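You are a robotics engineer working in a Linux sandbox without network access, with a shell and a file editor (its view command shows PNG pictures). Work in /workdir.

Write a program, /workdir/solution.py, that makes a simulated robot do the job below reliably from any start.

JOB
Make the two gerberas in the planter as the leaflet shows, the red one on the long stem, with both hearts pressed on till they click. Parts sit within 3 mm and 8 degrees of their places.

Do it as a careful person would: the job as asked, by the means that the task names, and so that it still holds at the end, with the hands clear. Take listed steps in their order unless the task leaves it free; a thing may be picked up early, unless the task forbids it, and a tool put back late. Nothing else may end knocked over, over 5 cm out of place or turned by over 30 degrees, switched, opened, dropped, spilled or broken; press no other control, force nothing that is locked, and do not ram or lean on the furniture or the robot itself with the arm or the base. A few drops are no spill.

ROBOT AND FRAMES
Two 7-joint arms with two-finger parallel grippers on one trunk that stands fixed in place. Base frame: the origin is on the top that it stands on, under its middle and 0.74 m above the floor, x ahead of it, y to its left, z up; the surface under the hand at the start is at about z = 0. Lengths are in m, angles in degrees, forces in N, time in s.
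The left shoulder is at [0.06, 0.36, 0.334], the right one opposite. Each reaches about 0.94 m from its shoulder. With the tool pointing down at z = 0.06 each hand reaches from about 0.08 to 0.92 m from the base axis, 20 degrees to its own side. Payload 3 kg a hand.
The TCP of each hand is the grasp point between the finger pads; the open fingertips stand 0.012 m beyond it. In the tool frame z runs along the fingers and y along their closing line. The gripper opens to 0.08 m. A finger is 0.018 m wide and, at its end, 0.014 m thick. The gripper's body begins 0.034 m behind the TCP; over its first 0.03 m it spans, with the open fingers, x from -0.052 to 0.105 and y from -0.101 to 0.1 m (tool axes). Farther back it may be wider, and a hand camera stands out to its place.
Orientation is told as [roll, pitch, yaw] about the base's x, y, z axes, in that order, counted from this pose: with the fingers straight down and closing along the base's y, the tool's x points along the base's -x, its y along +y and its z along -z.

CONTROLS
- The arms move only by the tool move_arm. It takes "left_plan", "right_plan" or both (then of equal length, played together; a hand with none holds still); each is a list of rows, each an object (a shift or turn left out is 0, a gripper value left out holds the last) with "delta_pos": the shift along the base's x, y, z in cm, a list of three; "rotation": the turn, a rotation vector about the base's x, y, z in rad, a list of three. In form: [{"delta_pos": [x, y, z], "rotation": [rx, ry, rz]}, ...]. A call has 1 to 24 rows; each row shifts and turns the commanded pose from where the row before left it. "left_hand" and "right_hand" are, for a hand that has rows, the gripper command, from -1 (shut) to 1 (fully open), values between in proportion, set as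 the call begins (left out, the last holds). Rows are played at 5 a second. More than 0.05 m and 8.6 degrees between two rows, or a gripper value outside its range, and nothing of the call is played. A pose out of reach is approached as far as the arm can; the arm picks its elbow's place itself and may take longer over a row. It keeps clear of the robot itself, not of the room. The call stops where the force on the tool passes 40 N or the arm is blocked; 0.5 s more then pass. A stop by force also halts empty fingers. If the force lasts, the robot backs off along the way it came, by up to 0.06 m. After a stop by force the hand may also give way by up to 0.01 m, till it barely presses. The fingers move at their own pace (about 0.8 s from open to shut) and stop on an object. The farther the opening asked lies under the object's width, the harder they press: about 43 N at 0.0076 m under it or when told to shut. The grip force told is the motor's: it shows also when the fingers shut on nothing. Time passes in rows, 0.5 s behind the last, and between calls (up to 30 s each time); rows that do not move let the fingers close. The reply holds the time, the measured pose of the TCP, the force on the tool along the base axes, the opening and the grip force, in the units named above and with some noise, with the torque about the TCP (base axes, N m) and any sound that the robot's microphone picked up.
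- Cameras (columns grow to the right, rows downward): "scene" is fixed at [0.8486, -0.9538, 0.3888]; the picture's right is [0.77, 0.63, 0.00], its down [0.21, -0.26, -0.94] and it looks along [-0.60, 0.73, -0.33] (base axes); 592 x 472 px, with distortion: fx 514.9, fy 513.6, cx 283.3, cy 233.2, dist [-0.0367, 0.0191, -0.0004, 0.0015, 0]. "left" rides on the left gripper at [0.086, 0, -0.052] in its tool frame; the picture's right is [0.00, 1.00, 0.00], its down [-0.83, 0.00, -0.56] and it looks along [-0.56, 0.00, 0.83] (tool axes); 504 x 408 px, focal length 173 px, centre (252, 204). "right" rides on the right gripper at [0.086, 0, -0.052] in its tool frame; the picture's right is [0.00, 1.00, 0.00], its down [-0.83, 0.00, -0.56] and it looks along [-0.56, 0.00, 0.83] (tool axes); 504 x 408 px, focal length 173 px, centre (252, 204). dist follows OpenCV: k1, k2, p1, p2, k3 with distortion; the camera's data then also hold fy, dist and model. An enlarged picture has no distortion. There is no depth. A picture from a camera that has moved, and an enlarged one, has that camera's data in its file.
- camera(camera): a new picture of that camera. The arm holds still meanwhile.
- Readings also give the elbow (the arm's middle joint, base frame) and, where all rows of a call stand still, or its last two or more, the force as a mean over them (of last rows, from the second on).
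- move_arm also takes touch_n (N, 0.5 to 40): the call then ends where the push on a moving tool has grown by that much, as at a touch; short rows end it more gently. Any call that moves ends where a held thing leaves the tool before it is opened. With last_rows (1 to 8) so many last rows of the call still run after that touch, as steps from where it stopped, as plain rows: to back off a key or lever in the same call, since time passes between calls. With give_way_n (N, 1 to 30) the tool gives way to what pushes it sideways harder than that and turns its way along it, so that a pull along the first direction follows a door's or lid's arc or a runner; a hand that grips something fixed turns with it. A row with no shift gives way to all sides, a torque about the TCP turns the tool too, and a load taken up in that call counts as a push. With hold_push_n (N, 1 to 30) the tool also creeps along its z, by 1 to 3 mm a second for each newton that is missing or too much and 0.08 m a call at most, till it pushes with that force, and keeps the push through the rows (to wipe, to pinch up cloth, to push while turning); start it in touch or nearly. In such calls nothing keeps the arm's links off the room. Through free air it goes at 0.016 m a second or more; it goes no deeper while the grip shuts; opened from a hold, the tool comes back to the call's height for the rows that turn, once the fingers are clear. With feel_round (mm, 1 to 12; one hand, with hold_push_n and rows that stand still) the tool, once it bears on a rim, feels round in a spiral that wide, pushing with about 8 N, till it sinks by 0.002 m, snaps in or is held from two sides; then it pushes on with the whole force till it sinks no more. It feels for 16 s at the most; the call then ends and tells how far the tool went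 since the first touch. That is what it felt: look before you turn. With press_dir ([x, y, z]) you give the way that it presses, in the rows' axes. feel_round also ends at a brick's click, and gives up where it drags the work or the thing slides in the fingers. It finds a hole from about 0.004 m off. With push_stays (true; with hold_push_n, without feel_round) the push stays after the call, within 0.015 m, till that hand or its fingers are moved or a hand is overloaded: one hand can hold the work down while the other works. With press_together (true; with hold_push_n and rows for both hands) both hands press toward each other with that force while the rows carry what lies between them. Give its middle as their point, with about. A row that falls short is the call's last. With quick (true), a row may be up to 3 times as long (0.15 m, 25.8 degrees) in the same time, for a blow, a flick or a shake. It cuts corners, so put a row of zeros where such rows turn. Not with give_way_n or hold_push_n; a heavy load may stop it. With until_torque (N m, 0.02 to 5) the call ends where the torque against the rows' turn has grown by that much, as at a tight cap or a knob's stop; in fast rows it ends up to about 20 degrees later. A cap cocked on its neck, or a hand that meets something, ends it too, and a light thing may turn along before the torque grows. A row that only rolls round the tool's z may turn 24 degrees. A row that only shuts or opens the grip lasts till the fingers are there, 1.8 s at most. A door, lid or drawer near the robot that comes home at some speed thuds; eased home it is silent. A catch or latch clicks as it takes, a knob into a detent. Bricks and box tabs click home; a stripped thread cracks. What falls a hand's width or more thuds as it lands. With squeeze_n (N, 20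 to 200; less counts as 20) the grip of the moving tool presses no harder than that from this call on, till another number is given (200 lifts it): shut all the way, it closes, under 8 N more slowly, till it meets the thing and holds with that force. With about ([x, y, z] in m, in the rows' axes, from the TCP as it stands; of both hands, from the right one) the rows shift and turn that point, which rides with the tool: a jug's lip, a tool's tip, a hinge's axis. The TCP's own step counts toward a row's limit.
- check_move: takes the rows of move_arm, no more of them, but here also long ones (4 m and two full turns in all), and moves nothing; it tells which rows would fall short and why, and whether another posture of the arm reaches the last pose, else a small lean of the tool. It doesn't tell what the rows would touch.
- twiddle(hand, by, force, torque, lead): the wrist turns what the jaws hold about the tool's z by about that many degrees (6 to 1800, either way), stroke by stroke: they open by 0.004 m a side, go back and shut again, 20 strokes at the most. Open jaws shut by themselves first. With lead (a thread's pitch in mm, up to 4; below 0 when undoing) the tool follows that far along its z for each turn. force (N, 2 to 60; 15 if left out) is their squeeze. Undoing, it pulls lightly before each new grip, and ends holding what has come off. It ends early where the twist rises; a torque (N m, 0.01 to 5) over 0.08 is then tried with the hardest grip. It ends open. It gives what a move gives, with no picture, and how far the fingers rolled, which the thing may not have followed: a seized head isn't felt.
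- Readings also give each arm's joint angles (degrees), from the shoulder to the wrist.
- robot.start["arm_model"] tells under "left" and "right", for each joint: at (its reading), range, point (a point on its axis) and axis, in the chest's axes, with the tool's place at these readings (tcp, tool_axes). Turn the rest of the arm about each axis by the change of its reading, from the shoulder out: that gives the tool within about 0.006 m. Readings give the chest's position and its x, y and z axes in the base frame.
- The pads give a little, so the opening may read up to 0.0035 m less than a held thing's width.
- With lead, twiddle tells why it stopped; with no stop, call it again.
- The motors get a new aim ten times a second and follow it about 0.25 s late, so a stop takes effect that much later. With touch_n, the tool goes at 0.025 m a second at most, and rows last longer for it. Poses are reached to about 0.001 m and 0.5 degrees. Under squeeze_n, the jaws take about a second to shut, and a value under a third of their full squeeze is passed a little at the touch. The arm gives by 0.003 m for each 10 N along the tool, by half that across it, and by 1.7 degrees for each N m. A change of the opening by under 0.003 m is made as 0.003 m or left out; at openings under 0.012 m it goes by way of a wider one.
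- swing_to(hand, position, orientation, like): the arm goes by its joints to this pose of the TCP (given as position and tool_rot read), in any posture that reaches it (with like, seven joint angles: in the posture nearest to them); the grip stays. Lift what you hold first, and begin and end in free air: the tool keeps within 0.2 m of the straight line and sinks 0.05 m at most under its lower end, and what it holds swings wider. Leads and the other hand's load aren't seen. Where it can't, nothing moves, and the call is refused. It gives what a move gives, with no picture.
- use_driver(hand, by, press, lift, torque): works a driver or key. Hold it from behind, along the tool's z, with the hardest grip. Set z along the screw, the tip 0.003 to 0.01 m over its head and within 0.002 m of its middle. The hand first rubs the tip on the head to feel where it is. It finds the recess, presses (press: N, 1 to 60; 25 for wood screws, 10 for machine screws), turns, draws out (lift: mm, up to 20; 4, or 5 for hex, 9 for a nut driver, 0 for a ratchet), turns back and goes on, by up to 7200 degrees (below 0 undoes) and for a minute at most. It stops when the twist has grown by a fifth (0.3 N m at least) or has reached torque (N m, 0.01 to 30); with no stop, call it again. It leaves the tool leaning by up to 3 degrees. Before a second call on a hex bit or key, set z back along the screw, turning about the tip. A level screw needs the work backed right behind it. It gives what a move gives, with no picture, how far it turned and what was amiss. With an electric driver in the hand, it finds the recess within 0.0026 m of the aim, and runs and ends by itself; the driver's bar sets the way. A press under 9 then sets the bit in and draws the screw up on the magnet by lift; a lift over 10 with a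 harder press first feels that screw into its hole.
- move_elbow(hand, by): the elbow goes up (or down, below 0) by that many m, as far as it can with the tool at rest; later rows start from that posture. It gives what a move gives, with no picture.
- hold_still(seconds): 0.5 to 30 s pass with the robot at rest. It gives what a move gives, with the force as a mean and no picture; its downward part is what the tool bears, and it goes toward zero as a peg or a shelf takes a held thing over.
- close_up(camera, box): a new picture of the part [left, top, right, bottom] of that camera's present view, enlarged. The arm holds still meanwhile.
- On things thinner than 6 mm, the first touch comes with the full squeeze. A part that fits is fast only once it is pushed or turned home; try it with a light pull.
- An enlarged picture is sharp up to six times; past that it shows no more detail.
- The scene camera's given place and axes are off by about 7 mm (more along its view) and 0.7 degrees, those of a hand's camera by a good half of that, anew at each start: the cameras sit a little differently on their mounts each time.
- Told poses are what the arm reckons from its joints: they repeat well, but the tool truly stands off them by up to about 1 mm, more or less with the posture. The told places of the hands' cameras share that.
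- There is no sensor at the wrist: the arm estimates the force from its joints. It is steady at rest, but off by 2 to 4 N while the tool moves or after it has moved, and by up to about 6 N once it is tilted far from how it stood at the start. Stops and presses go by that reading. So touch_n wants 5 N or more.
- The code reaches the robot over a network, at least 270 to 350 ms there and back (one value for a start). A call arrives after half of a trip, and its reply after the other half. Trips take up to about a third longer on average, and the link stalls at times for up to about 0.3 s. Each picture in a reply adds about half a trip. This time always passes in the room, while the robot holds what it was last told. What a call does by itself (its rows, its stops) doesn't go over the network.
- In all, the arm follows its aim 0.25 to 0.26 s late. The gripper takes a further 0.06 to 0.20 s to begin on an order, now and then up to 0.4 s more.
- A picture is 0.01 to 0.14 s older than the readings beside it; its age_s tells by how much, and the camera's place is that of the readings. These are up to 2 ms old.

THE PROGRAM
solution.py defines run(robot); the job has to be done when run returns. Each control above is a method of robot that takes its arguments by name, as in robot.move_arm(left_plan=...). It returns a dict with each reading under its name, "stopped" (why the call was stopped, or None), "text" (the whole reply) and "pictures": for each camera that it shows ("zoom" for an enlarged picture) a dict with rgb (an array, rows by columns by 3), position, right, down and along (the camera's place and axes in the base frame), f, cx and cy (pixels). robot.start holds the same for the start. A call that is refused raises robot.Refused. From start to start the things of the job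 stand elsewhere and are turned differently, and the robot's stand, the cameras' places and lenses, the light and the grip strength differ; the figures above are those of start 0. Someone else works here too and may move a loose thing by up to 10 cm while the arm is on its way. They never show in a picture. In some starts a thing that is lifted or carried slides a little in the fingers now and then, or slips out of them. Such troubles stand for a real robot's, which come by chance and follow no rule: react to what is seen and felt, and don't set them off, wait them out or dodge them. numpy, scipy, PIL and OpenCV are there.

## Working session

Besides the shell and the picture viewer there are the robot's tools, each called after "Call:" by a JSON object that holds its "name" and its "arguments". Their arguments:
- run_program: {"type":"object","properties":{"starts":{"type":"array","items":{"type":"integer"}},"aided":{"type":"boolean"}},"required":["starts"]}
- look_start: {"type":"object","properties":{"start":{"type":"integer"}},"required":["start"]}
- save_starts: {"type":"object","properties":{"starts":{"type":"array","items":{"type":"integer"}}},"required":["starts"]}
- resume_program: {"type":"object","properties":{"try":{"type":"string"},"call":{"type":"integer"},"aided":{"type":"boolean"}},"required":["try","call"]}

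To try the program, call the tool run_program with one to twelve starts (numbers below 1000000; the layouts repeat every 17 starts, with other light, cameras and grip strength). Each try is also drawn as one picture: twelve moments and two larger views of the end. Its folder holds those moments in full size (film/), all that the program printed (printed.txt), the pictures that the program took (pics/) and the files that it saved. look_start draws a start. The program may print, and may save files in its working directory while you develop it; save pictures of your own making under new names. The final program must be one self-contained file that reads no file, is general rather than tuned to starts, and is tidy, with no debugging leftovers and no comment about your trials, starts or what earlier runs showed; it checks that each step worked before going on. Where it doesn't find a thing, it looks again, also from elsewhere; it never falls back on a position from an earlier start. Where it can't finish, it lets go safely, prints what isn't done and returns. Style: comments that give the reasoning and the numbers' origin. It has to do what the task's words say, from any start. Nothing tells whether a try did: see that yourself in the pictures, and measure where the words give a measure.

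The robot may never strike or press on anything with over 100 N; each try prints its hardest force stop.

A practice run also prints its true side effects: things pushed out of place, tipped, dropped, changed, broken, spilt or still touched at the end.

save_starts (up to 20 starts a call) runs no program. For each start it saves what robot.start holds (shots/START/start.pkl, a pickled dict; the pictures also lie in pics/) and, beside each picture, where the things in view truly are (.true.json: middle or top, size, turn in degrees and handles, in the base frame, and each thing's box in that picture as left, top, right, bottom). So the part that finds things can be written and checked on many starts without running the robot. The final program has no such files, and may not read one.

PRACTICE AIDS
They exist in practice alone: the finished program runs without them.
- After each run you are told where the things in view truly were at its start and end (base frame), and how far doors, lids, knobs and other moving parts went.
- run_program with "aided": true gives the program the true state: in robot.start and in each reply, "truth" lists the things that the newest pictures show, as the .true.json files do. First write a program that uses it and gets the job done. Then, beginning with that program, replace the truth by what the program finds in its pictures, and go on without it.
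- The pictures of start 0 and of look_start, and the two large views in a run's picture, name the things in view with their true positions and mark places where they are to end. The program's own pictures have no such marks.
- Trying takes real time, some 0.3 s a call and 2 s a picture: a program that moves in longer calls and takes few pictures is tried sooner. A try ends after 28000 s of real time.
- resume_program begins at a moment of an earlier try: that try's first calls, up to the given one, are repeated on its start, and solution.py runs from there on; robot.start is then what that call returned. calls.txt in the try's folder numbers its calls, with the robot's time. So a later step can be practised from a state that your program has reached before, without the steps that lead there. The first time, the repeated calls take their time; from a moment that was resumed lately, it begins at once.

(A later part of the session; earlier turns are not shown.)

```bash
cd /workdir; cat runs/01[12]*/log.txt | cut -c1-220
```

```text
1 1s move_arm left go t=1.5 [0.4472, 0.0037, 0.3617] [-0.1, 0.0, 0.0] F[0.3, 0.6, 0.1] w=0.0801 q=[38.8, -5.0, 3.7, 119.9, 0.4, 65.0, 42.4]  {"left joints allow a turn about the tool's z of": [250.0, -70.0]}
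2 2s camera left look  {'taken': ''}
3 4s move_arm right go t=3.6 [0.263, -0.4218, 0.4537] [-0.1, -0.1, 0.0] F[0.6, -1.1, -1.3] w=0.0801 q=[4.6, -66.8, -11.3, 149.2, -10.6, 96.9, -1.1]  {"right joints allow a turn about the tool's z of": [210.0, -260.0]}
4 5s camera right look  {'taken': ''}
5 6s swing_to left swing t=6.0 [0.4282, 0.0198, 0.5874] [-0.1, -0.1, 0.0] F[0.0, -0.2, -1.0] w=0.0801 q=[37.4, -6.8, 4.8, 88.5, 0.6, 98.1, 42.3] dq=3.3  
6 9s swing_to left swing t=7.9 [0.3222, 0.1187, 0.768] [-0.1, -0.1, 0.0] F[-0.5, -0.5, -0.6] w=0.0801 q=[43.0, -8.6, -0.3, 57.2, 0.0, 131.2, 42.7] dq=0.4  
7 10s camera left look  {'taken': ''}
8 12s swing_to right swing t=10.7 [0.3249, -0.45, 0.6606] [-1.3, 0.0, -11.6] F[0.1, -1.2, -1.4] w=0.0801 q=[-6.2, -37.6, -5.5, 103.1, -5.2, 114.3, -1.1] dq=0.2  
9 13s swing_to right swing t=13.1 [0.401, -0.4634, 0.7677] [-0.3, 0.1, -15.5] F[-1.2, -0.6, -0.4] w=0.0801 q=[-14.4, -8.3, -1.8, 56.7, -0.7, 131.7, -1.1] dq=2.5  
10 15s camera right look  {'taken': ''}
11 17s swing_to left swing t=15.6 [0.3324, 0.1303, 0.7674] [0.0, 0.1, -40.3] F[-0.8, 0.5, 0.0] w=0.0801 q=[44.5, -8.5, -3.4, 57.1, -0.7, 131.5, 0.4] dq=4.4  
12 18s swing_to right swing t=17.4 [0.4088, -0.288, 0.7674] [-0.1, 0.0, 12.4] F[-1.0, -0.6, -0.5] w=0.0801 q=[10.1, -8.5, 1.2, 57.1, 0.0, 131.4, -1.0] dq=2.8  
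13 20s swing_to right swing t=19.2 [0.3321, -0.13, 0.7671] [-0.2, 0.1, 39.9] F[-1.6, 0.6, -1.2] w=0.0801 q=[38.9, -8.5, 1.1, 57.2, 0.0, 131.5, 0.1] dq=1.2  
14 21s camera left look<look_closely  {'taken': ''}
15 22s close_up left look_closely  {'4.00 times; it has an f, cx and cy of its own': ''}
16 23s close_up left look_closely  {'4.00 times; it has an f, cx and cy of its own': ''}
17 25s close_up left look_closely  {'4.00 times; it has an f, cx and cy of its own': ''}
18 26s close_up left look_closely  {'4.00 times; it has an f, cx and cy of its own': ''}
19 27s close_up left look_closely  {'4.00 times; it has an f, cx and cy of its own': ''}
20 28s camera right look<look_closely  {'taken': ''}
21 29s close_up right look_closely  {'4.00 times; it has an f, cx and cy of its own': ''}
22 30s close_up right look_closely  {'4.00 times; it has an f, cx and cy of its own': ''}
23 31s close_up right look_closely  {'4.00 times; it has an f, cx and cy of its own': ''}
24 32s close_up right look_closely  {'4.00 times; it has an f, cx and cy of its own': ''}
25 34s close_up right look_closely  {'4.00 times; it has an f, cx and cy of its own': ''}
26 35s close_up right look_closely  {'4.00 times; it has an f, cx and cy of its own': ''}
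27 36s close_up left   {'4.00 times; it has an f, cx and cy of its own': ''}
1 1s move_arm left go t=1.5 [0.5185, -0.0148, 0.4426] [-0.1, 0.0, 0.0] F[0.4, 0.9, -1.1] w=0.08 q=[35.9, 5.3, 3.5, 95.7, -0.3, 79.0, 39.5]  {"left joints allow a turn about the tool's z of": [250.0, -80.0]}
2 2s camera left look  {'taken': ''}
3 4s move_arm right go t=3.6 [0.3421, -0.4723, 0.3934] [-0.1, 0.0, 0.2] F[-0.1, 1.0, 1.3] w=0.08 q=[-24.7, -47.5, 2.4, 150.8, 1.8, 76.7, -23.7]  {"right joints allow a turn about the tool's z of": [200.0, -250.0]}
4 5s camera right look  {'taken': ''}
5 7s swing_to left swing t=6.3 [0.3362, 0.1347, 0.7672] [-0.2, -0.1, 0.0] F[-1.8, -0.5, -0.1] w=0.08 q=[33.7, -8.8, 4.2, 57.6, 0.9, 131.0, 38.5] dq=5.6  
6 9s camera left look  {'taken': ''}
7 10s swing_to right swing t=9.2 [0.4003, -0.4912, 0.6178] [0.1, -0.2, 1.5] F[-1.5, 2.2, 0.8] w=0.08 q=[-23.3, -28.1, 1.4, 104.1, 0.9, 103.9, -23.4] dq=0.3  
8 12s swing_to right swing t=11.5 [0.3912, -0.492, 0.7668] [0.1, -0.2, 2.0] F[-1.5, -0.2, 0.5] w=0.08 q=[-22.5, -8.8, 0.5, 57.6, 0.4, 131.1, -23.7] dq=0.8  
9 14s camera right look  {'taken': ''}
10 15s swing_to left swing t=14.0 [0.333, 0.1303, 0.7669] [-0.2, 0.0, -40.3] F[-1.1, 0.7, -0.3] w=0.08 q=[36.6, -8.6, 2.6, 57.3, 0.8, 131.3, -0.7] dq=3.5  
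11 16s swing_to right swing t=15.9 [0.4119, -0.3028, 0.7671] [0.1, -0.1, 20.9] F[-0.2, 1.2, 2.2] w=0.08 q=[8.2, -8.7, 0.7, 57.5, 0.3, 131.1, -11.8] dq=0.6  
12 18s swing_to right swing t=17.9 [0.332, -0.1297, 0.7674] [0.0, 0.2, 40.2] F[-0.3, 0.1, 0.5] w=0.08 q=[38.8, -8.4, 1.2, 57.0, 0.2, 131.6, -0.2] dq=1.3  
13 20s camera left look<look_closely  {'taken': ''}
14 21s close_up left look_closely  {'4.00 times; it has an f, cx and cy of its own': ''}
15 22s close_up left look_closely  {'4.00 times; it has an f, cx and cy of its own': ''}
16 23s close_up left look_closely  {'4.00 times; it has an f, cx and cy of its own': ''}
17 24s close_up left look_closely  {'4.00 times; it has an f, cx and cy of its own': ''}
18 25s close_up left look_closely  {'4.00 times; it has an f, cx and cy of its own': ''}
19 26s close_up left look_closely  {'4.00 times; it has an f, cx and cy of its own': ''}
20 27s camera right look<look_closely  {'taken': ''}
21 28s close_up right look_closely  {'4.00 times; it has an f, cx and cy of its own': ''}
22 29s close_up right look_closely  {'4.00 times; it has an f, cx and cy of its own': ''}
23 30s close_up right look_closely  {'4.00 times; it has an f, cx and cy of its own': ''}
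24 32s close_up right look_closely  {'4.00 times; it has an f, cx and cy of its own': ''}
25 33s close_up right look_closely  {'4.00 times; it has an f, cx and cy of its own': ''}
26 34s close_up right look_closely  {'4.00 times; it has an f, cx and cy of its own': ''}
27 35s close_up left   {'4.00 times; it has an f, cx and cy of its own': ''}
```

```bash
cd /workdir && ls && wc -l src/*.py && cat src/a_kin.py src/b_plan.py
```

```text
build.py
dev_head.py
dev_log.py
dev_probe.py
dev_t5.py
dev_truth.py
dump.py
f1.py
f2.py
f3.py
f4.py
g0.png
g1.png
g2.png
lay.py
m1.png
m10.pkl
m2.png
mock.py
mont.py
p1.py
p2.py
p3.py
p4.py
pics
pole.py
rect.py
runs
shots
solution.py
src
start0
t1.py
t2.py
t3.py
t4.py
t5.py
top.py
truth.py
v1.py
  210 src/a_kin.py
  218 src/b_plan.py
  157 src/c_fit.py
  143 src/d_hand.py
  426 src/f_job.py
 1154 total
from collections import namedtuple

import cv2
import numpy as np
from scipy.ndimage import map_coordinates
from scipy.optimize import least_squares, minimize
from scipy.sparse.csgraph import dijkstra
from scipy.spatial.transform import Rotation

UP = np.array([0.0, 0.0, 1.0])
TOOL_DOWN = np.diag([-1.0, 1.0, -1.0])      # the tool's axes at roll = pitch = yaw = 0


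# ---------------------------------------------------------------- geometry

def unit(v):
    v = np.asarray(v, float)
    return v / np.maximum(np.linalg.norm(v, axis=-1, keepdims=True), 1e-12)


def dot(a, b):
    return np.sum(a * b, axis=-1)


def turn(axis, angle):
    """Rotation matrices about the coordinate axis 0, 1 or 2; the angle may be an array."""
    angle = np.asarray(angle, float)
    i, j = (axis + 1) % 3, (axis + 2) % 3
    m = np.zeros(angle.shape + (3, 3))
    m[..., axis, axis] = 1
    m[..., i, i] = m[..., j, j] = np.cos(angle)
    m[..., j, i] = np.sin(angle)
    m[..., i, j] = -np.sin(angle)
    return m


def tool_axes(yaw, pitch=0.0):
    """The tool turned by yaw and leaning about its closing line; a pitch above 0 lifts the camera."""
    return turn(2, yaw) @ turn(1, pitch) @ TOOL_DOWN


def heading(angle):
    return np.array([np.cos(angle), np.sin(angle), 0.0])


def level(v):
    return v * np.array([1.0, 1.0, 0.0])


def apart(a, b):
    """Distance along the table."""
    return np.linalg.norm(level(a - b), axis=-1)


def across(axis):
    """Two unit vectors square to an axis."""
    first = unit(np.cross(axis, np.eye(3)[np.argmin(abs(axis))]))
    return np.array([first, np.cross(axis, first)])


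# ---------------------------------------------------------------- the arms

class Arm:
    """Kinematics and outline of one arm. Joint angles are in radians and unmirrored."""

    def __init__(self, name, start):
        model = start["arm_model"][name]
        point, axis = np.array(model["point"]), np.array(model["axis"])
        self.name = name
        self.shoulder = np.array(start["chest position"]) + point[0]
        # One arm counts its roll joints the other way round.
        mirror = np.sign(axis[0][2])
        self.sign = np.array([mirror, 1, mirror, 1, mirror, 1, mirror])
        limits = np.radians(model["range"]) * self.sign[:, None]
        self.low, self.high = limits.min(1), limits.max(1)
        self.upper = np.linalg.norm(point[2] - point[1])
        self.crank = np.linalg.norm(point[3] - point[2])
        self.fore = abs((point[4] - point[3]) @ axis[4])
        self.length = abs((np.array(model["tcp"]) - point[5]) @ axis[6])
        self.offset = np.linalg.norm(np.cross(point[6] - point[5], axis[6]))

    def frames(self, q):
        """Origin and axes of the seven links; the last is the tool's, with the TCP as origin."""
        q = np.asarray(q, float)
        steps = [(0, 0, 0), (0, 0, 0), (0, 0, self.upper), (self.crank, 0, 0),
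                 (-self.crank, 0, self.fore), (0, 0, 0), (-self.offset, 0, self.length)]
        p, r, out = self.shoulder + np.zeros(q.shape[:-1] + (3,)), np.eye(3), []
        for k, step in enumerate(steps):
            p = p + r @ np.array(step, float)
            r = r @ turn(1 if k % 2 else 2, q[..., k])
            out.append((p, r))
        return out

    def facing(self, tcp, z):
        """The way square to the tool's z that, seen from above, leads to the shoulder."""
        back = level(self.shoulder - tcp)
        return unit(back - UP * (dot(back, z) / np.minimum(z[..., 2], -0.1))[..., None])

    def swivel(self, q):
        (_, wrist), (tcp, axes) = self.frames(q)[5:]
        back = self.facing(tcp, axes[:, 2])
        return np.arctan2(wrist[:, 0] @ np.cross(axes[:, 2], back), wrist[:, 0] @ back)

    def solve(self, tcp, axes, swivel):
        """Joints for tool poses (arrays broadcast), and their room to the nearest limit (below 0: none).

        The swivel turns the wrist about the tool's z, away from where it faces the shoulder;
        that fixes the arm's one spare freedom, and 0 is the elbow straight up."""
        swivel = np.asarray(swivel, float)[..., None]
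        x, z = axes[..., 0], axes[..., 2]
        back = self.facing(tcp, z)
        x6 = back * np.cos(swivel) + np.cross(z, back) * np.sin(swivel)
        y6 = np.cross(z, x6)
        z = z + 0 * x6
        reach = tcp - self.length * z + self.offset * x6 - self.shoulder
        d = np.linalg.norm(reach, axis=-1)
        a, b = np.hypot(self.upper, self.crank), np.hypot(self.fore, self.crank)
        bend_a, bend_b = np.arctan2(self.crank, self.upper), np.arctan2(self.crank, self.fore)
        cos_elbow = (d * d - a * a - b * b) / (2 * a * b)
        q4 = np.arccos(np.clip(cos_elbow, -1, 1)) + bend_a + bend_b
        # The forearm lies on a cone round the line from shoulder to wrist, square to the wrist's axis.
        cone = np.arccos(np.clip((d * d + b * b - a * a) / (2 * d * b), -1, 1)) + bend_b
        u = unit(reach)
        ux, uz = dot(u, x6), dot(u, z)
        cos_wrist = np.cos(cone) / np.hypot(ux, uz)
        q6 = np.arctan2(-ux, uz) - np.arccos(np.clip(cos_wrist, -1, 1))
        z5 = z * np.cos(q6)[..., None] - x6 * np.sin(q6)[..., None]
        y4 = unit(np.cross(u, z5))
        x4 = np.cross(y4, z5)
        q5 = np.arctan2(-dot(y6, x4), dot(y6, y4))
        z3 = z5 * np.cos(q4)[..., None] - x4 * np.sin(q4)[..., None]
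        q7 = np.arctan2(dot(x, y6), dot(x, x6))
        q7 = (q7 - self.low[6] + 0.2) % (2 * np.pi) + self.low[6] - 0.2
        # Of the two shoulder postures take the one that faces the wrist.
        side = np.where(dot(z3[..., :2], reach[..., :2]) < 0, -1.0, 1.0)
        q1 = np.arctan2(side * z3[..., 1], side * z3[..., 0])
        q2 = side * np.arccos(np.clip(z3[..., 2], -1, 1))
        y2 = np.stack([-np.sin(q1), np.cos(q1), 0 * q1], -1)
        q3 = np.arctan2(-dot(y4, np.cross(y2, z3)), dot(y4, y2))
        q = np.stack(np.broadcast_arrays(q1, q2, q3, q4, q5, q6, q7), -1)
        room = np.minimum(q - self.low, self.high - q).min(-1)
        return q, np.where((abs(cos_elbow) < 1) & (abs(cos_wrist) < 1), room, -1.0)

    def balls(self, q, opening=0.05, load=()):
        """Middles and radii of balls that cover the arm, and the link that each belongs to.
        The fingers and the load, given as (x, y, z, radius) in the tool's axes, count as link 7."""
        fingers = [(7, x, side * (opening / 2 + out), z, radius) for side in (-1, 1)
                   for x, out, z, radius in FINGER_BALLS]
        table = np.array(ARM_BALLS + fingers + [(7, *ball) for ball in load])
        link = table[:, 0].astype(int)
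        middles = [origin[..., None, :] + table[np.minimum(link, 6) == k, 1:4] @ np.swapaxes(axes, -1, -2)
                   for k, (origin, axes) in enumerate(self.frames(q))]
        return np.concatenate(middles, -2), table[:, 4], link


# (link, x, y, z, radius) in the links' axes, as the castings and the hand measure in the scene camera.
ARM_BALLS = (
    [(0, 0, y, z, 0.062) for y, z in ((0, -0.16), (-0.01, -0.1), (-0.04, -0.04), (-0.07, 0))]
    + [(1, 0, y, z, 0.06) for y, z in ((0.07, 0), (0.04, 0.05), (0, 0.11), (0, 0.17))]
    + [(2, x, y, z, 0.058) for x, y, z in ((0, 0, -0.09), (0.035, 0.03, -0.04), (0.082, 0.055, 0))]
    + [(3, x, y, z, 0.058) for x, y, z in ((0, -0.055, 0), (-0.04, -0.03, 0.04), (-0.082, 0, 0.09))]
    + [(4, 0, y, z, r) for y, z, r in ((0, -0.23, 0.058), (0.035, -0.18, 0.05), (0.065, -0.13, 0.04),
                                       (0.08, -0.07, 0.042), (0.08, 0, 0.05), (0.035, 0, 0.05))]
    + [(5, x, 0, z, r) for x, z, r in ((0, 0, 0.055), (-0.088, -0.03, 0.052), (-0.088, 0.02, 0.052),
                                       (-0.088, 0.07, 0.048))]
    + [(6, 0, y, -0.054, 0.022) for y in (-0.079, -0.053, -0.026, 0, 0.026, 0.053, 0.079)]
    + [(6, 0, y, -0.08, 0.028) for y in (-0.073, -0.037, 0, 0.037, 0.073)]
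    + [(6, x, y, -0.043, 0.01) for x in (-0.009, 0.009) for y in (-0.092, 0.092)]
    + [(6, -0.036, 0, -0.06, 0.021), (6, -0.036, 0, -0.076, 0.021), (6, 0.092, 0, -0.062, 0.023),
       (6, 0.065, 0, -0.095, 0.016), (6, 0, 0, -0.12, 0.046), (6, 0, -0.06, -0.122, 0.026),
       (6, 0, 0.06, -0.122, 0.026)])
# (x, distance outward from the pad, z, radius): a finger is 18 mm wide and thickens towards its root.
FINGER_BALLS = ((0, 0.007, 0.003, 0.01), (0, 0.009, -0.01, 0.012), (0, 0.014, -0.025, 0.015))


def to_box(points, middle, axes, half):
    """Distance from points to a box (below 0 inside)."""
    over = abs((points - middle) @ axes) - half
    return np.linalg.norm(np.maximum(over, 0), axis=-1) + np.minimum(over.max(-1), 0)


def to_rod(points, a, b, radius):
    """Distance from points to a rod with round ends."""
    a, b = np.asarray(a, float), np.asarray(b, float)
    t = np.clip((points - a) @ (b - a) / max((b - a) @ (b - a), 1e-12), 0, 1)
    return np.linalg.norm(points - a - t[..., None] * (b - a), axis=-1) - radius


def to_drum(points, foot, radius, height):
    """Distance from points to an upright cylinder."""
    side = np.linalg.norm(points[..., :2] - foot[:2], axis=-1) - radius
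    end = abs(points[..., 2] - foot[2] - height / 2) - height / 2
    return np.hypot(np.maximum(side, 0), np.maximum(end, 0)) + np.minimum(np.maximum(side, end), 0)


def to_mast(points):
    """Distance to the robot's camera mast on the base axis: foot, plate and leaning pole (measured in pictures)."""
    return np.minimum.reduce([
        to_drum(points, np.zeros(3), 0.05, 0.065), to_drum(points, np.zeros(3), 0.034, 0.09),
        to_box(points, np.array([-0.018, 0, 0.101]), np.eye(3), np.array([0.096, 0.025, 0.012])),
        to_rod(points, (0, 0, 0.11), (-0.19, 0, 0.95), 0.021)])


def to_plinth(points, shoulder):
    """Distance to the fixed casting under a shoulder, which reaches 0.155 m back."""
    foot = level(shoulder)
    return np.minimum.reduce([
        to_drum(points, foot, 0.062, 0.15), to_drum(points, foot, 0.078, 0.06),
        to_box(points, foot + [-0.085, 0, 0.045], np.eye(3), np.array([0.07, 0.075, 0.045])),
        to_box(points, foot + [-0.085, 0, 0.008], np.eye(3), np.array([0.07, 0.097, 0.008]))])


# ---------------------------------------------------------------- the things

# Sizes as the kit measures in enlarged pictures; width is what the fingers close on.
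Kind = namedtuple("Kind", "name colour radius height width")
SHORT_STEM = Kind("short stem", "green", 0.0085, 0.131, 0.006)
LONG_STEM = Kind("long stem", "green", 0.0085, 0.166, 0.006)
SEPAL = Kind("sepal ring", "green", 0.0265, 0.011, 0.019)
LARGE_YELLOW = Kind("large yellow ring", "yellow", 0.0455, 0.011, 0.019)
LARGE_RED = Kind("large red ring", "red", 0.0455, 0.011, 0.019)
SMALL_YELLOW = Kind("small yellow ring", "yellow", 0.0325, 0.011, 0.019)
SMALL_RED = Kind("small red ring", "red", 0.0325, 0.011, 0.019)
HEART = Kind("heart", "brown", 0.0142, 0.014, 0.028)
STEMS = (SHORT_STEM, LONG_STEM)
# The leaflet's steps, each for the yellow and then the red flower: the hand then meets less in its way.
STEPS = (STEMS, (SEPAL, SEPAL), (LARGE_YELLOW, LARGE_RED), (SMALL_YELLOW, SMALL_RED), (HEART, HEART))

PLANTER = np.array([0.214, 0.074, 0.052])
BLOCK = np.array([0.17, 0.06, 0.03])
SOCKET_DEPTH = 0.032
PIN = 0.041             # a stem's thin end above its collar, which takes the rings and the heart
LEAFLET_WIDTH, LEAFLET_HEIGHT, LEAFLET_DEPTH = 0.42, 0.265, 0.19
LEAFLET_LEAN = np.radians(25)


class Part:
    """A part of the kit: the middle of its top, and the way that its top faces."""

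    def __init__(self, kind, point, axis=UP):
        self.kind, self.point, self.axis = kind, np.array(point, float), np.array(axis, float)

    def foot(self):
        return self.point - self.axis * self.kind.height

    def distance(self, points):
        if self.kind in STEMS:
            return to_rod(points, self.foot(), self.point, 0.007)
        return to_drum(points, self.point - UP * self.kind.height, self.kind.radius, self.kind.height)

    def balls(self):
        if self.kind in STEMS:
            return [(*p, 0.009) for p in np.linspace(self.foot() + 0.008 * self.axis, self.point, 9)]
        rim = np.array([heading(a)[:2] for a in np.arange(10) * np.pi / 5]) @ across(self.axis)
        return [(*p, 0.009) for p in self.foot() + 0.005 * self.axis + rim * (self.kind.radius - 0.008)]


def as_gripped(kind, pitch):
    """Where a standing part is to lie in the tool's axes, for a tool at this pitch."""
    axis = np.array([np.sin(pitch), 0, -np.cos(pitch)])
    if kind in STEMS:
        return Part(kind, 0.018 * axis, axis)       # the pads then lie wholly on the pin
    # The fingers' lowest corner stays just over the table or the 4 mm of petals. A leaning finger
    # is shifted, so that its 18 mm wide end crosses the part's axis nearer to that corner.
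    lowest = 0.0025 if kind is HEART else 0.0048
    inset = 0.009 - 0.0045 * min(abs(pitch) / 0.45, 1)
    crossing = np.array([np.sign(pitch) * (inset - 0.009), 0, 0.012])
    return Part(kind, crossing + axis * (kind.height - lowest - inset * abs(np.sin(pitch))), axis)


class Room:
    """What stands on the table, as far as it is known."""

    def __init__(self):
        self.leaflet = None     # middle of its lower edge, the way to the wall, half its width
        self.planter = None     # middle of its top, yaw
        self.block = None
        self.parts = []

    def to_leaflet(self, points):
        """Distance to the leaflet and its prop."""
        middle, back, half = self.leaflet
        p = points - middle
        face = p[..., 2] * np.sin(LEAFLET_LEAN) - p @ back * np.cos(LEAFLET_LEAN)
        return np.maximum.reduce([face, p[..., 2] - LEAFLET_HEIGHT, abs(p @ np.cross(UP, back)) - half]) - 0.004

    def to_wall(self, points):
        """Distance to the wall behind the leaflet, which may stand 7 degrees askew to it."""
        middle, back, _ = self.leaflet
        p = points - middle
        return LEAFLET_DEPTH - p @ back - 0.12 * abs(p @ np.cross(UP, back))

    def distance(self, points, skip=()):
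        found = [to_mast(points), self.to_leaflet(points)]
        for box, size in ((self.planter, PLANTER), (self.block, BLOCK)):
            if box is not None and not any(box is other for other in skip):
                found.append(to_box(points, level(box[0]) + UP * size[2] / 2, turn(2, box[1]), size / 2))
        found += [part.distance(points) for part in self.parts if not any(part is other for other in skip)]
        return np.minimum.reduce(found)


# ---------------------------------------------------------------- planning

AMPLE = 0.03            # a gap that covers swing_to's landing up to 5 degrees off the posture asked
SCANT = 0.002           # the least gap at a place that has been measured from close by
Posture = namedtuple("Posture", "worth gap q axes")


def between_balls(points, radii, others, other_radii):
    """For each ball, the gap to the nearest of some other balls (leading dimensions broadcast)."""
    square = dot(points, points)[..., None] + dot(others, others)[..., None, :]
    square = square - 2 * points @ np.swapaxes(others, -1, -2)
    return (np.sqrt(np.maximum(square, 0)) - other_radii).min(-1) - radii


def gaps(room, hand, q, load=(), skip=(), opening=None, other_q=None, low=False):
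    """The least gap between an arm in postures q and everything else.

    Without other_q, only that of the other arm counts which can't be turned away.
    With low, the fingers and their load may come down to the table."""
    arm, other = hand.arm, hand.other.arm
    balls, radii, link = arm.balls(q, hand.opening if opening is None else opening, load)
    b, r, k = balls[..., link >= 2, :], radii[link >= 2], link[link >= 2]
    # The wall can't be nearer than the shoulders' own room for turning.
    slack = max(0.2 - min(room.to_wall(arm.shoulder), room.to_wall(other.shoulder)), 0)
    gap = np.minimum.reduce([
        room.distance(b, skip), room.to_wall(b) + slack, b[..., 2] + low * (k == 7),
        to_plinth(b, arm.shoulder), to_plinth(b, other.shoulder)]) - r
    if other_q is None:
        gap = np.minimum(gap, to_rod(b, other.shoulder - 0.2 * UP, other.shoulder, 0.072) - r)
    else:
        gap = np.minimum(gap, between_balls(b, r, *other.balls(other_q, 0.08)[:2]))
    own = between_balls(b[..., k >= 5, :], r[k >= 5], balls[..., link <= 1, :], radii[link <= 1])
    # In a row the arm picks its elbow's place itself, so the links round the elbow need 1 cm more.
    return np.minimum((gap - 0.01 * (k <= 3)).min(-1), own.min(-1))


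def postures(room, hand, pitch, route, wish=None, **scene):
    """Postures for following a route at a pitch, the best first.

    route and wish give, for the tool's axes, TCP places that must be and that had better be clear."""
    yaw, swivel = (g.ravel() for g in np.meshgrid(np.radians(np.arange(0, 360, 5)),
                                                  np.radians([0, -15, 15, -30, 30, -50, 50])))
    axes = tool_axes(yaw, pitch)
    places = np.array(route(axes))
    q, free = hand.arm.solve(places, axes, swivel)
    # Joints are kept 3 degrees off their stops, and none may have to jump along the route.
    ok = (free.min(0) > 0.05) & (abs(q - q[0]).max((0, 2)) < 1.3)
    if not ok.any():
        return []
    q, axes, swivel, free = q[:, ok], axes[ok], swivel[ok], free[:, ok].min(0)
    gap = gaps(room, hand, q, low=True, **scene).min(0)
    worth = (np.minimum(gap, AMPLE) + 0.1 * np.minimum(gap, 0.06) + 0.02 * np.minimum(free, 0.25)
             - 0.008 * abs(swivel) - 0.0005 * abs(q[0, :, 6] - hand.q[6]))
    if wish is not None:
        extra, free = hand.arm.solve(wish(axes), axes, swivel)
        worth += 0.4 * np.clip(gaps(room, hand, extra, low=True, **scene), 0, 0.02) * (free > 0.05)
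    return [Posture(worth[i], gap[i], q[:, i], axes[i]) for i in np.argsort(-worth) if gap[i] > SCANT]


def joint_path(room, hand, goal, **scene):
    """Postures that lead to the goal by straight moves of the joints, or None.

    The direct move is tried first; else the shortest way over stations high above the table,
    of which only the legs that the search asks for are checked."""
    arm, start = hand.arm, hand.q
    scene = dict(scene, other_q=hand.other.q)
    stations = [start, goal]
    for q in (start, goal):
        tcp, axes = arm.frames(q)[6]
        ups = tcp + np.array([UP, -axes[:, 2]]) * np.array([0.06, 0.13, 0.24])[:, None, None]
        solved, free = arm.solve(ups.reshape(-1, 1, 3), axes, np.array([-0.5, 0, 0.5]))
        stations += list(solved[free > 0.05])
    for angle in np.radians(np.arange(-150, 151, 25)):
        ring = level(arm.shoulder) + np.array([r * heading(angle) + z * UP for r in (0.36, 0.52) for z in (0.3, 0.45)])
        solved, free = arm.solve(ring, tool_axes(angle), np.zeros(1))
        stations += [np.append(q[:6], q7) for q in solved[free > 0.05] for q7 in (start[6], goal[6])]
    stations = np.array(stations)
    own_gap = gaps(room, hand, stations, **scene)
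    for margin in (AMPLE, 0.018, 0.008):
        keep = np.flatnonzero((own_gap > margin) | (np.arange(len(stations)) < 2))
        nodes, need = stations[keep], np.minimum(own_gap[keep] - 0.003, margin)
        cost = np.linalg.norm((nodes[:, None] - nodes) * [1, 1, 0.7, 0.7, 0.4, 0.4, 0.2], axis=-1) + 0.3
        checked = set()
        for _ in range(300):
            length, before = dijkstra(cost, indices=1, return_predecessors=True)
            if not np.isfinite(length[0]):
                break
            way = [0]
            while way[-1] != 1:
                way.append(before[way[-1]])
            for i, j in zip(way, way[1:]):
                if (i, j) not in checked:
                    line = np.linspace(nodes[i], nodes[j], int(abs(nodes[i] - nodes[j]).max() / 0.04) + 2)
                    # A tight end excuses a tight gap only near itself.
                    travel = np.linspace(0, cost[i, j] - 0.3, len(line))
                    least = np.minimum(np.minimum(need[i] + 0.04 * travel, need[j] + 0.04 * travel[::-1]), margin)
                    if (gaps(room, hand, line, **scene) < least).any():
                        cost[i, j] = cost[j, i] = 0         # 0 means no leg
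                        break
                    checked.add((i, j))
            else:
                return nodes[way[1:]]
    return None


def arms_apart(hand, q, theirs):
    """For each ball of an arm in postures q, its gap to the other arm in any of its postures."""
    others, other_radii, link = hand.other.arm.balls(theirs)
    others, other_radii = others[:, link >= 2].reshape(-1, 3), np.tile(other_radii[link >= 2], len(theirs))
    return between_balls(*hand.arm.balls(q, 0.08)[:2], others, other_radii)


def held_high(q1, q7=0.0):
    """The arm raised over its shoulder, with the tool pointing down from 0.76 m: above all the work."""
    return np.array([q1, -0.15, 0, 1.0, 0, np.pi - 0.85, q7])


def rest_postures(room, hand, keep_clear):
    """Postures in which an idle arm waits, best first, with their gaps to the other arm's postures.
    What matters most is that the wide shoulder turns its narrow side to the work."""
    q = np.array([held_high(q1) for q1 in np.radians(np.arange(-130, 131, 10))])
    free = gaps(room, hand, q, other_q=hand.other.q, opening=0.08)
    each = arms_apart(hand, q, keep_clear)
    # The shoulder (the first 8 balls) can't get far away; the rest of the arm should.
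    worth = (np.minimum(each.min(1), 0.05) + 0.2 * np.minimum(each[:, 8:].min(1), 0.15) + 0.3 * np.minimum(free, 0.05)
             - 0.004 * abs(q[:, 0] - hand.q[0]))
    return [(q[i], each[i].min()) for i in np.argsort(-worth) if free[i] > 0.01]
```

```bash
cd /workdir && cat src/c_fit.py src/d_hand.py
```

```text
# ---------------------------------------------------------------- measuring by outlines

class View:
    """A picture with its camera: the eye's place, and right, down and along as columns."""

    def __init__(self, picture, eye, axes):
        self.rgb = np.asarray(picture["rgb"])
        self.eye, self.axes = eye, axes
        self.f, self.middle = picture["f"], np.array([picture["cx"], picture["cy"]], float)
        self.size = np.array(self.rgb.shape[1::-1])
        self.edge_maps = {}

    def pixels(self, points):
        local = (points - self.eye) @ self.axes
        return local[..., :2] / np.maximum(local[..., 2:], 1e-3) * self.f + self.middle

    def rays(self, pixels):
        flat = (np.asarray(pixels, float) - self.middle) / self.f
        return unit(np.concatenate([flat, np.ones_like(flat[..., :1])], -1) @ self.axes.T)

    def at_height(self, pixels, z):
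        rays = self.rays(pixels)
        return self.eye + rays * ((z - self.eye[2]) / np.minimum(rays[..., 2:], -1e-3))

    def scale(self, point):
        """Pixels to the metre at a point."""
        return self.f / max((point - self.eye) @ self.axes[:, 2], 0.02)

    def edges(self, blur):
        """Edge direction as cosine and sine of twice its angle, weighted by how the edge stands out
        from its surroundings. Light, shade and which side is the brighter then don't matter."""
        blur = round(max(blur, 1.0) * 2) / 2
        if blur not in self.edge_maps:
            image = cv2.GaussianBlur(np.log(self.rgb.astype(np.float32) + 20), (0, 0), blur)
            dx, dy = (cv2.Sobel(image, cv2.CV_32F, i, 1 - i) * (blur / 8) for i in (1, 0))
            xx, yy, xy = (dx * dx).sum(2), (dy * dy).sum(2), (dx * dy).sum(2)
            # Steps of under about 3 % are grain.
            usual = 0.5 * (xx + yy) + cv2.GaussianBlur(xx + yy, (0, 0), 2.5 * blur) + 0.012 ** 2
            self.edge_maps[blur] = np.dstack([xx - yy, 2 * xy]) / usual[..., None]
        return self.edge_maps[blur]


class Outline:
    """Edges of a round thing, with heights counted from a point on its axis.

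    arcs: (radius, height, from, to, weight), in degrees from the side that faces the camera;
    sides: (radius, height, radius, height, weight), the two flanks between two circles;
    rough: how far the true edges stray from these."""

    def __init__(self, arcs, sides=(), rough=0.00015):
        self.arcs, self.sides, self.rough = list(arcs), list(sides), rough

    def drawn(self, view, point, axis):
        """Pixels along the edges, and their weighted normals in the form that View.edges has."""
        toward = view.eye - point
        toward = toward - axis * (toward @ axis)
        frame = np.array([unit(toward), np.cross(axis, unit(toward)), axis])
        points, tangents, weights = [], [], []
        for radius, height, first, last, weight in self.arcs:
            a = np.radians(np.arange(first + 5, last, 10))
            points.append(np.c_[radius * np.cos(a), radius * np.sin(a), height + 0 * a])
            tangents.append(np.c_[-np.sin(a), np.cos(a), 0 * a])
            weights.append(np.full(len(a), weight / len(a)))
        for r0, h0, r1, h1, weight in self.sides:
            # Flanks show only where the camera stands to the side of the thing.
            cos = min(max(r0, r1) / max(np.linalg.norm(toward), 1e-6), 1.0)
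            for sin in (-np.sqrt(1 - cos * cos), np.sqrt(1 - cos * cos)):
                a, b = np.array([r0 * cos, r0 * sin, h0]), np.array([r1 * cos, r1 * sin, h1])
                points.append(np.linspace(a, b, 10))
                tangents.append(np.tile(unit(b - a), (10, 1)))
                weights.append(np.full(10, weight / 20 * (cos < 0.7)))
        points, weights = point + np.concatenate(points) @ frame, np.concatenate(weights)
        pixels = view.pixels(points)
        tx, ty = unit(view.pixels(points + 1e-4 * np.concatenate(tangents) @ frame) - pixels).T
        return pixels, np.c_[ty * ty - tx * tx, -2 * tx * ty] * (weights / weights.sum())[:, None]

    def match(self, view, point, axis):
        """How well the picture bears the outline out there: about 0 for not at all, 1 for wholly."""
        pixels, normals = self.drawn(view, point, axis)
        edges = view.edges(self.rough * view.scale(point))
        return sum(map_coordinates(edges[..., k], pixels.T[::-1], order=1) @ normals[:, k] for k in (0, 1))

    def search(self, view, point, axis, reach):
        """The best match within reach across the line of sight: the ray to it, and how good it is."""
        pixels, normals = self.drawn(view, point, axis)
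        scale = view.scale(point)
        n = int(min(reach * scale, 200)) + 2
        edges = np.pad(view.edges(max(self.rough, 0.0003) * scale), ((n, n), (n, n), (0, 0)))
        score = np.zeros((2 * n + 1, 2 * n + 1), np.float32)
        for (u, v), normal in zip(np.round(pixels).astype(int), normals.astype(np.float32)):
            if 0 <= u < view.size[0] and 0 <= v < view.size[1]:
                score += edges[v:v + 2 * n + 1, u:u + 2 * n + 1] @ normal
        v, u = np.unravel_index(np.argmax(score), score.shape)
        return view.rays(view.pixels(point) + [u - n, v - n]), float(score[v, u])

    def polish(self, views, point, axis, shifts, leans=()):
        """The best match in all views near a pose, free along the given shifts and about the given
        axes of lean. Their lengths are the first steps, in m and rad."""
        shifts, leans = np.reshape(shifts, (-1, 3)), np.reshape(leans, (-1, 3))

        def pose(x):
            return point + x[:len(shifts)] @ shifts, unit(axis + np.cross(x[len(shifts):] @ leans, axis))

        def misfit(x):
            lean = x[len(shifts):]
            return 0.001 * lean @ lean - np.mean([self.match(view, *pose(x)) for view in views])

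        n = len(shifts) + len(leans)
        best = minimize(misfit, np.zeros(n), method="Nelder-Mead",
                        options=dict(initial_simplex=np.vstack([np.zeros(n), np.eye(n)]), xatol=0.03, fatol=1e-3))
        return (*pose(best.x), -best.fun)

    def sight(self, view, point, axis, reach, leaning=False):
        """The ray to the thing's reference point, to a fraction of a pixel, and the match."""
        ray, _ = self.search(view, point, axis, reach)
        point = view.eye + ray * ((point - view.eye) @ axis / (ray @ axis))
        point, _, match = self.polish([view], point, axis, 0.0002 * across(axis), 0.005 * across(axis) if leaning else ())
        return unit(point - view.eye), match


def meeting_point(eyes, rays, height, doubt):
    """The point nearest to some rays (each good to 0.2 mm), at a height known within the doubt."""
    rows = [np.eye(3) - np.outer(ray, ray) for ray in rays]
    a = np.vstack(rows + [UP * 0.0002 / doubt])
    b = np.concatenate([row @ eye for row, eye in zip(rows, eyes)] + [[height * 0.0002 / doubt]])
    point = np.linalg.lstsq(a, b, rcond=None)[0]
    return point, max(np.linalg.norm(row @ (point - eye)) for row, eye in zip(rows, eyes))


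# Outlines, with radii and heights as fitted to enlarged pictures. Hub: 19 mm wide, a 6.4 mm hole and
# 0.5 mm chamfers. Heart: a fluted drum under a prickly dome. Socket: a brass funnel.
HUB_OUTLINE = Outline([(0.0095, -0.0005, -110, 110, 0.7), (0.009, 0, 0, 360, 0.7), (0.0032, -0.0005, 0, 360, 1),
                       (0.0037, 0, 110, 250, 0.2), (0.0095, -0.009, -70, 70, 0.2)])
HEART_OUTLINE = Outline([(0.014, -0.014, -90, 90, 1), (0.0133, -0.003, 100, 260, 0.6)],
                        [(0.014, -0.013, 0.014, -0.007, 0.3)], rough=0.0007)
SOCKET_OUTLINE = Outline([(0.0079, -0.0003, 0, 360, 1), (0.0058, 0, 0, 360, 0.5), (0.0043, -0.0018, 0, 360, 1)])


def pin_outline(rings=0):
    """A stem's tip and pin, with its collar or the topmost of so many rings."""
    bare = PIN - rings * SEPAL.height
    below = (0.009 if rings else 0.0085, -bare, -140, 140, 1)
    return Outline([(0.0018, 0, 0, 360, 0.6), (0.003, -0.0018, 110, 250, 0.4), below],
                   [(0.003, 0.001 - bare, 0.003, -0.0018, 0.4 + 15 * bare)])


def stem_outline(kind):
    """A whole stem from its tip, with the shaft and the chamfered foot."""
    pin, foot = pin_outline(), -kind.height
    return Outline(pin.arcs + [(0.004, foot + 0.0017, -90, 90, 0.7), (0.0032, foot, -60, 60, 0.3)],
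                   pin.sides + [(0.004, foot + 0.002, 0.004, foot + 0.03, 1), (0.004, foot + 0.03, 0.004, -0.06, 0.7)])


def outline_of(kind):
    return pin_outline() if kind in STEMS else HEART_OUTLINE if kind is HEART else HUB_OUTLINE


# ---------------------------------------------------------------- one arm, hand and camera

CAMERA = np.array([0.086, 0, -0.052])                       # in the tool's axes, as drawn
CAMERA_AXES = np.array([[0, 1, 0], [-0.8267, 0, -0.5626], [-0.5626, 0, 0.8267]]).T


class Trouble(Exception):
    """A step did not work out; what was begun has to be taken up anew."""


class Hand:
    """Commands to one arm. The readings are shared with the other hand."""

    def __init__(self, robot, name, readings):
        self.robot, self.name, self.readings = robot, name, readings
        self.arm = Arm(name, robot.start)
        self.lens = robot.start["pictures"][name]
        self.other = None
        self.mount = np.zeros(6)        # how the camera sits off its drawn place: shift and turn, in its axes
        self.calibrated = False
        self.held = None                # the part in the fingers, in the tool's axes
        self.bias = 0                   # what to add to where its outline seems to be

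    @property
    def tcp(self):
        return np.array(self.readings[self.name + "_position"])

    @property
    def axes(self):
        return Rotation.from_euler("xyz", self.readings[self.name + "_tool_rot"], degrees=True).as_matrix() @ TOOL_DOWN

    @property
    def q(self):
        return np.radians(self.readings[self.name + "_joint angles"]) * self.arm.sign

    @property
    def opening(self):
        return self.readings[self.name + "_width"]

    def load(self):
        return self.held.balls() if self.held else ()

    def carried(self):
        """The held part in the base frame."""
        return Part(self.held.kind, self.tcp + self.axes @ self.held.point, self.axes @ self.held.axis)

    def call(self, control, **arguments):
        try:
            reply = getattr(self.robot, control)(**arguments)
        except self.robot.Refused as refusal:
            raise Trouble(f"{control} was refused: {refusal}") from None
        self.readings.update((key, reply[key]) for key in reply.keys() & self.readings.keys())
        return reply

    def rows(self, shift, spin=np.zeros(3), step=0.03):
        n = int(np.clip(np.ceil(max(np.linalg.norm(shift) / step, np.linalg.norm(spin) / 0.1)), 1, 24))
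        return {self.name + "_plan": [{"delta_pos": (100 * shift / n).tolist(), "rotation": (spin / n).tolist()}] * n}

    def push(self, shift, step, force):
        """Move straight until the push has grown by the force. Returns the reply."""
        return self.call("move_arm", touch_n=force, **self.rows(shift, step=step))

    def go(self, tcp, axes=None, wary=False):
        """Move straight through free air; a wary move ends at a touch."""
        spin = np.zeros(3) if axes is None else Rotation.from_matrix(axes @ self.axes.T).as_rotvec()
        how = dict(touch_n=10) if wary else {}
        stopped = self.call("move_arm", **how, **self.rows(tcp - self.tcp, spin))["stopped"]
        if stopped or np.linalg.norm(tcp - self.tcp) > 0.005:
            raise Trouble(f"the {self.name} hand did not get there: {stopped}")

    def rise(self, height):
        self.go(self.tcp + height * UP)

    def settle(self, place, spot=np.zeros(3)):
        """Bring a spot that rides with the tool within 0.3 mm of a place; one move leaves up to 0.7 mm."""
        for _ in range(4):
            miss = place - self.tcp - self.axes @ spot
            if np.linalg.norm(miss) < 0.0003:
                return
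            self.go(self.tcp + miss)

    def can_go(self, tcp):
        """Whether the robot's own guard against meeting itself lets the hand go straight there."""
        return not any("fall short" in key for key in self.call("check_move", **self.rows(tcp - self.tcp)))

    def swing(self, goal):
        """Move the joints straight to a posture, in legs short enough for swing_to's own limits."""
        legs = int(np.ceil((abs(goal - self.q) / [0.8, 0.7, 0.9, 0.9, 1.2, 1.0, 2.2]).max()))
        for q in np.linspace(self.q, goal, legs + 1)[1:]:
            tcp, axes = self.arm.frames(q)[6]
            stopped = self.call(
                "swing_to", hand=self.name, position=tcp.tolist(), like=np.degrees(q * self.arm.sign).tolist(),
                orientation=Rotation.from_matrix(axes @ TOOL_DOWN).as_euler("xyz", degrees=True).tolist())["stopped"]
            if stopped:
                raise Trouble(f"the {self.name} arm's swing was stopped: {stopped}")

    def grip(self, opening):
        self.call("move_arm", **{self.name + "_plan": [{}], self.name + "_hand": opening / 0.04 - 1})

    def holds(self, kind):
        """The pads give, so the opening reads up to 3.5 mm under the width."""
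        return -0.0036 < self.opening - kind.width < 0.003

    def seen_through(self, picture, mount=None):
        """A picture of this camera, placed by the tool's reading and the camera's true seat."""
        mount = self.mount if mount is None else mount
        axes = np.column_stack([picture["right"], picture["down"], picture["along"]])
        return View(picture, self.tcp + axes @ (CAMERA @ CAMERA_AXES + mount[:3]),
                    axes @ Rotation.from_rotvec(mount[3:]).as_matrix())

    def look(self):
        return self.seen_through(self.call("camera", camera=self.name)["pictures"][self.name])

    def look_closely(self, places):
        """The whole picture at four times the size, with the detail filled in where these places are."""
        whole = self.look()
        width, height = whole.size
        rgb = cv2.resize(whole.rgb, None, fx=4, fy=4, interpolation=cv2.INTER_CUBIC)
        tiles, counts = np.unique(np.floor(whole.pixels(places) / whole.size * 4).astype(int), axis=0, return_counts=True)
        for (i, j), count in zip(tiles, counts):
            if 0 <= i < 4 and 0 <= j < 4 and count > 0.01 * len(places):
                box = (np.array([i, j, i + 1, j + 1]) * np.tile(whole.size, 2) / 4).tolist()
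                tile = self.call("close_up", camera=self.name, box=box)["pictures"]["zoom"]["rgb"]
                area = rgb[j * height:(j + 1) * height, i * width:(i + 1) * width]
                # Each picture has its own exposure.
                gain = np.median(area, (0, 1)) / np.maximum(np.median(tile, (0, 1)), 1)
                area[:] = np.clip(cv2.resize(np.asarray(tile), (width, height)) * gain, 0, 255)
        middle = 4 * whole.middle + 1.5
        return View(dict(rgb=rgb, f=4 * whole.f, cx=middle[0], cy=middle[1]), whole.eye, whole.axes)

    def look_at(self, points, margin):
        """An enlarged picture that holds these points with a margin round them."""
        right, down, along = (self.axes @ CAMERA_AXES).T
        whole = self.seen_through(dict(self.lens, right=right, down=down, along=along))
        points = np.reshape(points, (-1, 3))
        pixels, margin = whole.pixels(points), margin * max(map(whole.scale, points))
        # Six times is the most that shows more detail.
        half = whole.size * np.clip(((np.ptp(pixels, axis=0) / 2 + margin) / whole.size).max(), 1 / 12, 1 / 2)
        middle = np.clip((pixels.min(0) + pixels.max(0)) / 2, half, whole.size - half)
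        box = np.r_[middle - half, middle + half].tolist()
        return self.seen_through(self.call("close_up", camera=self.name, box=box)["pictures"]["zoom"])
```

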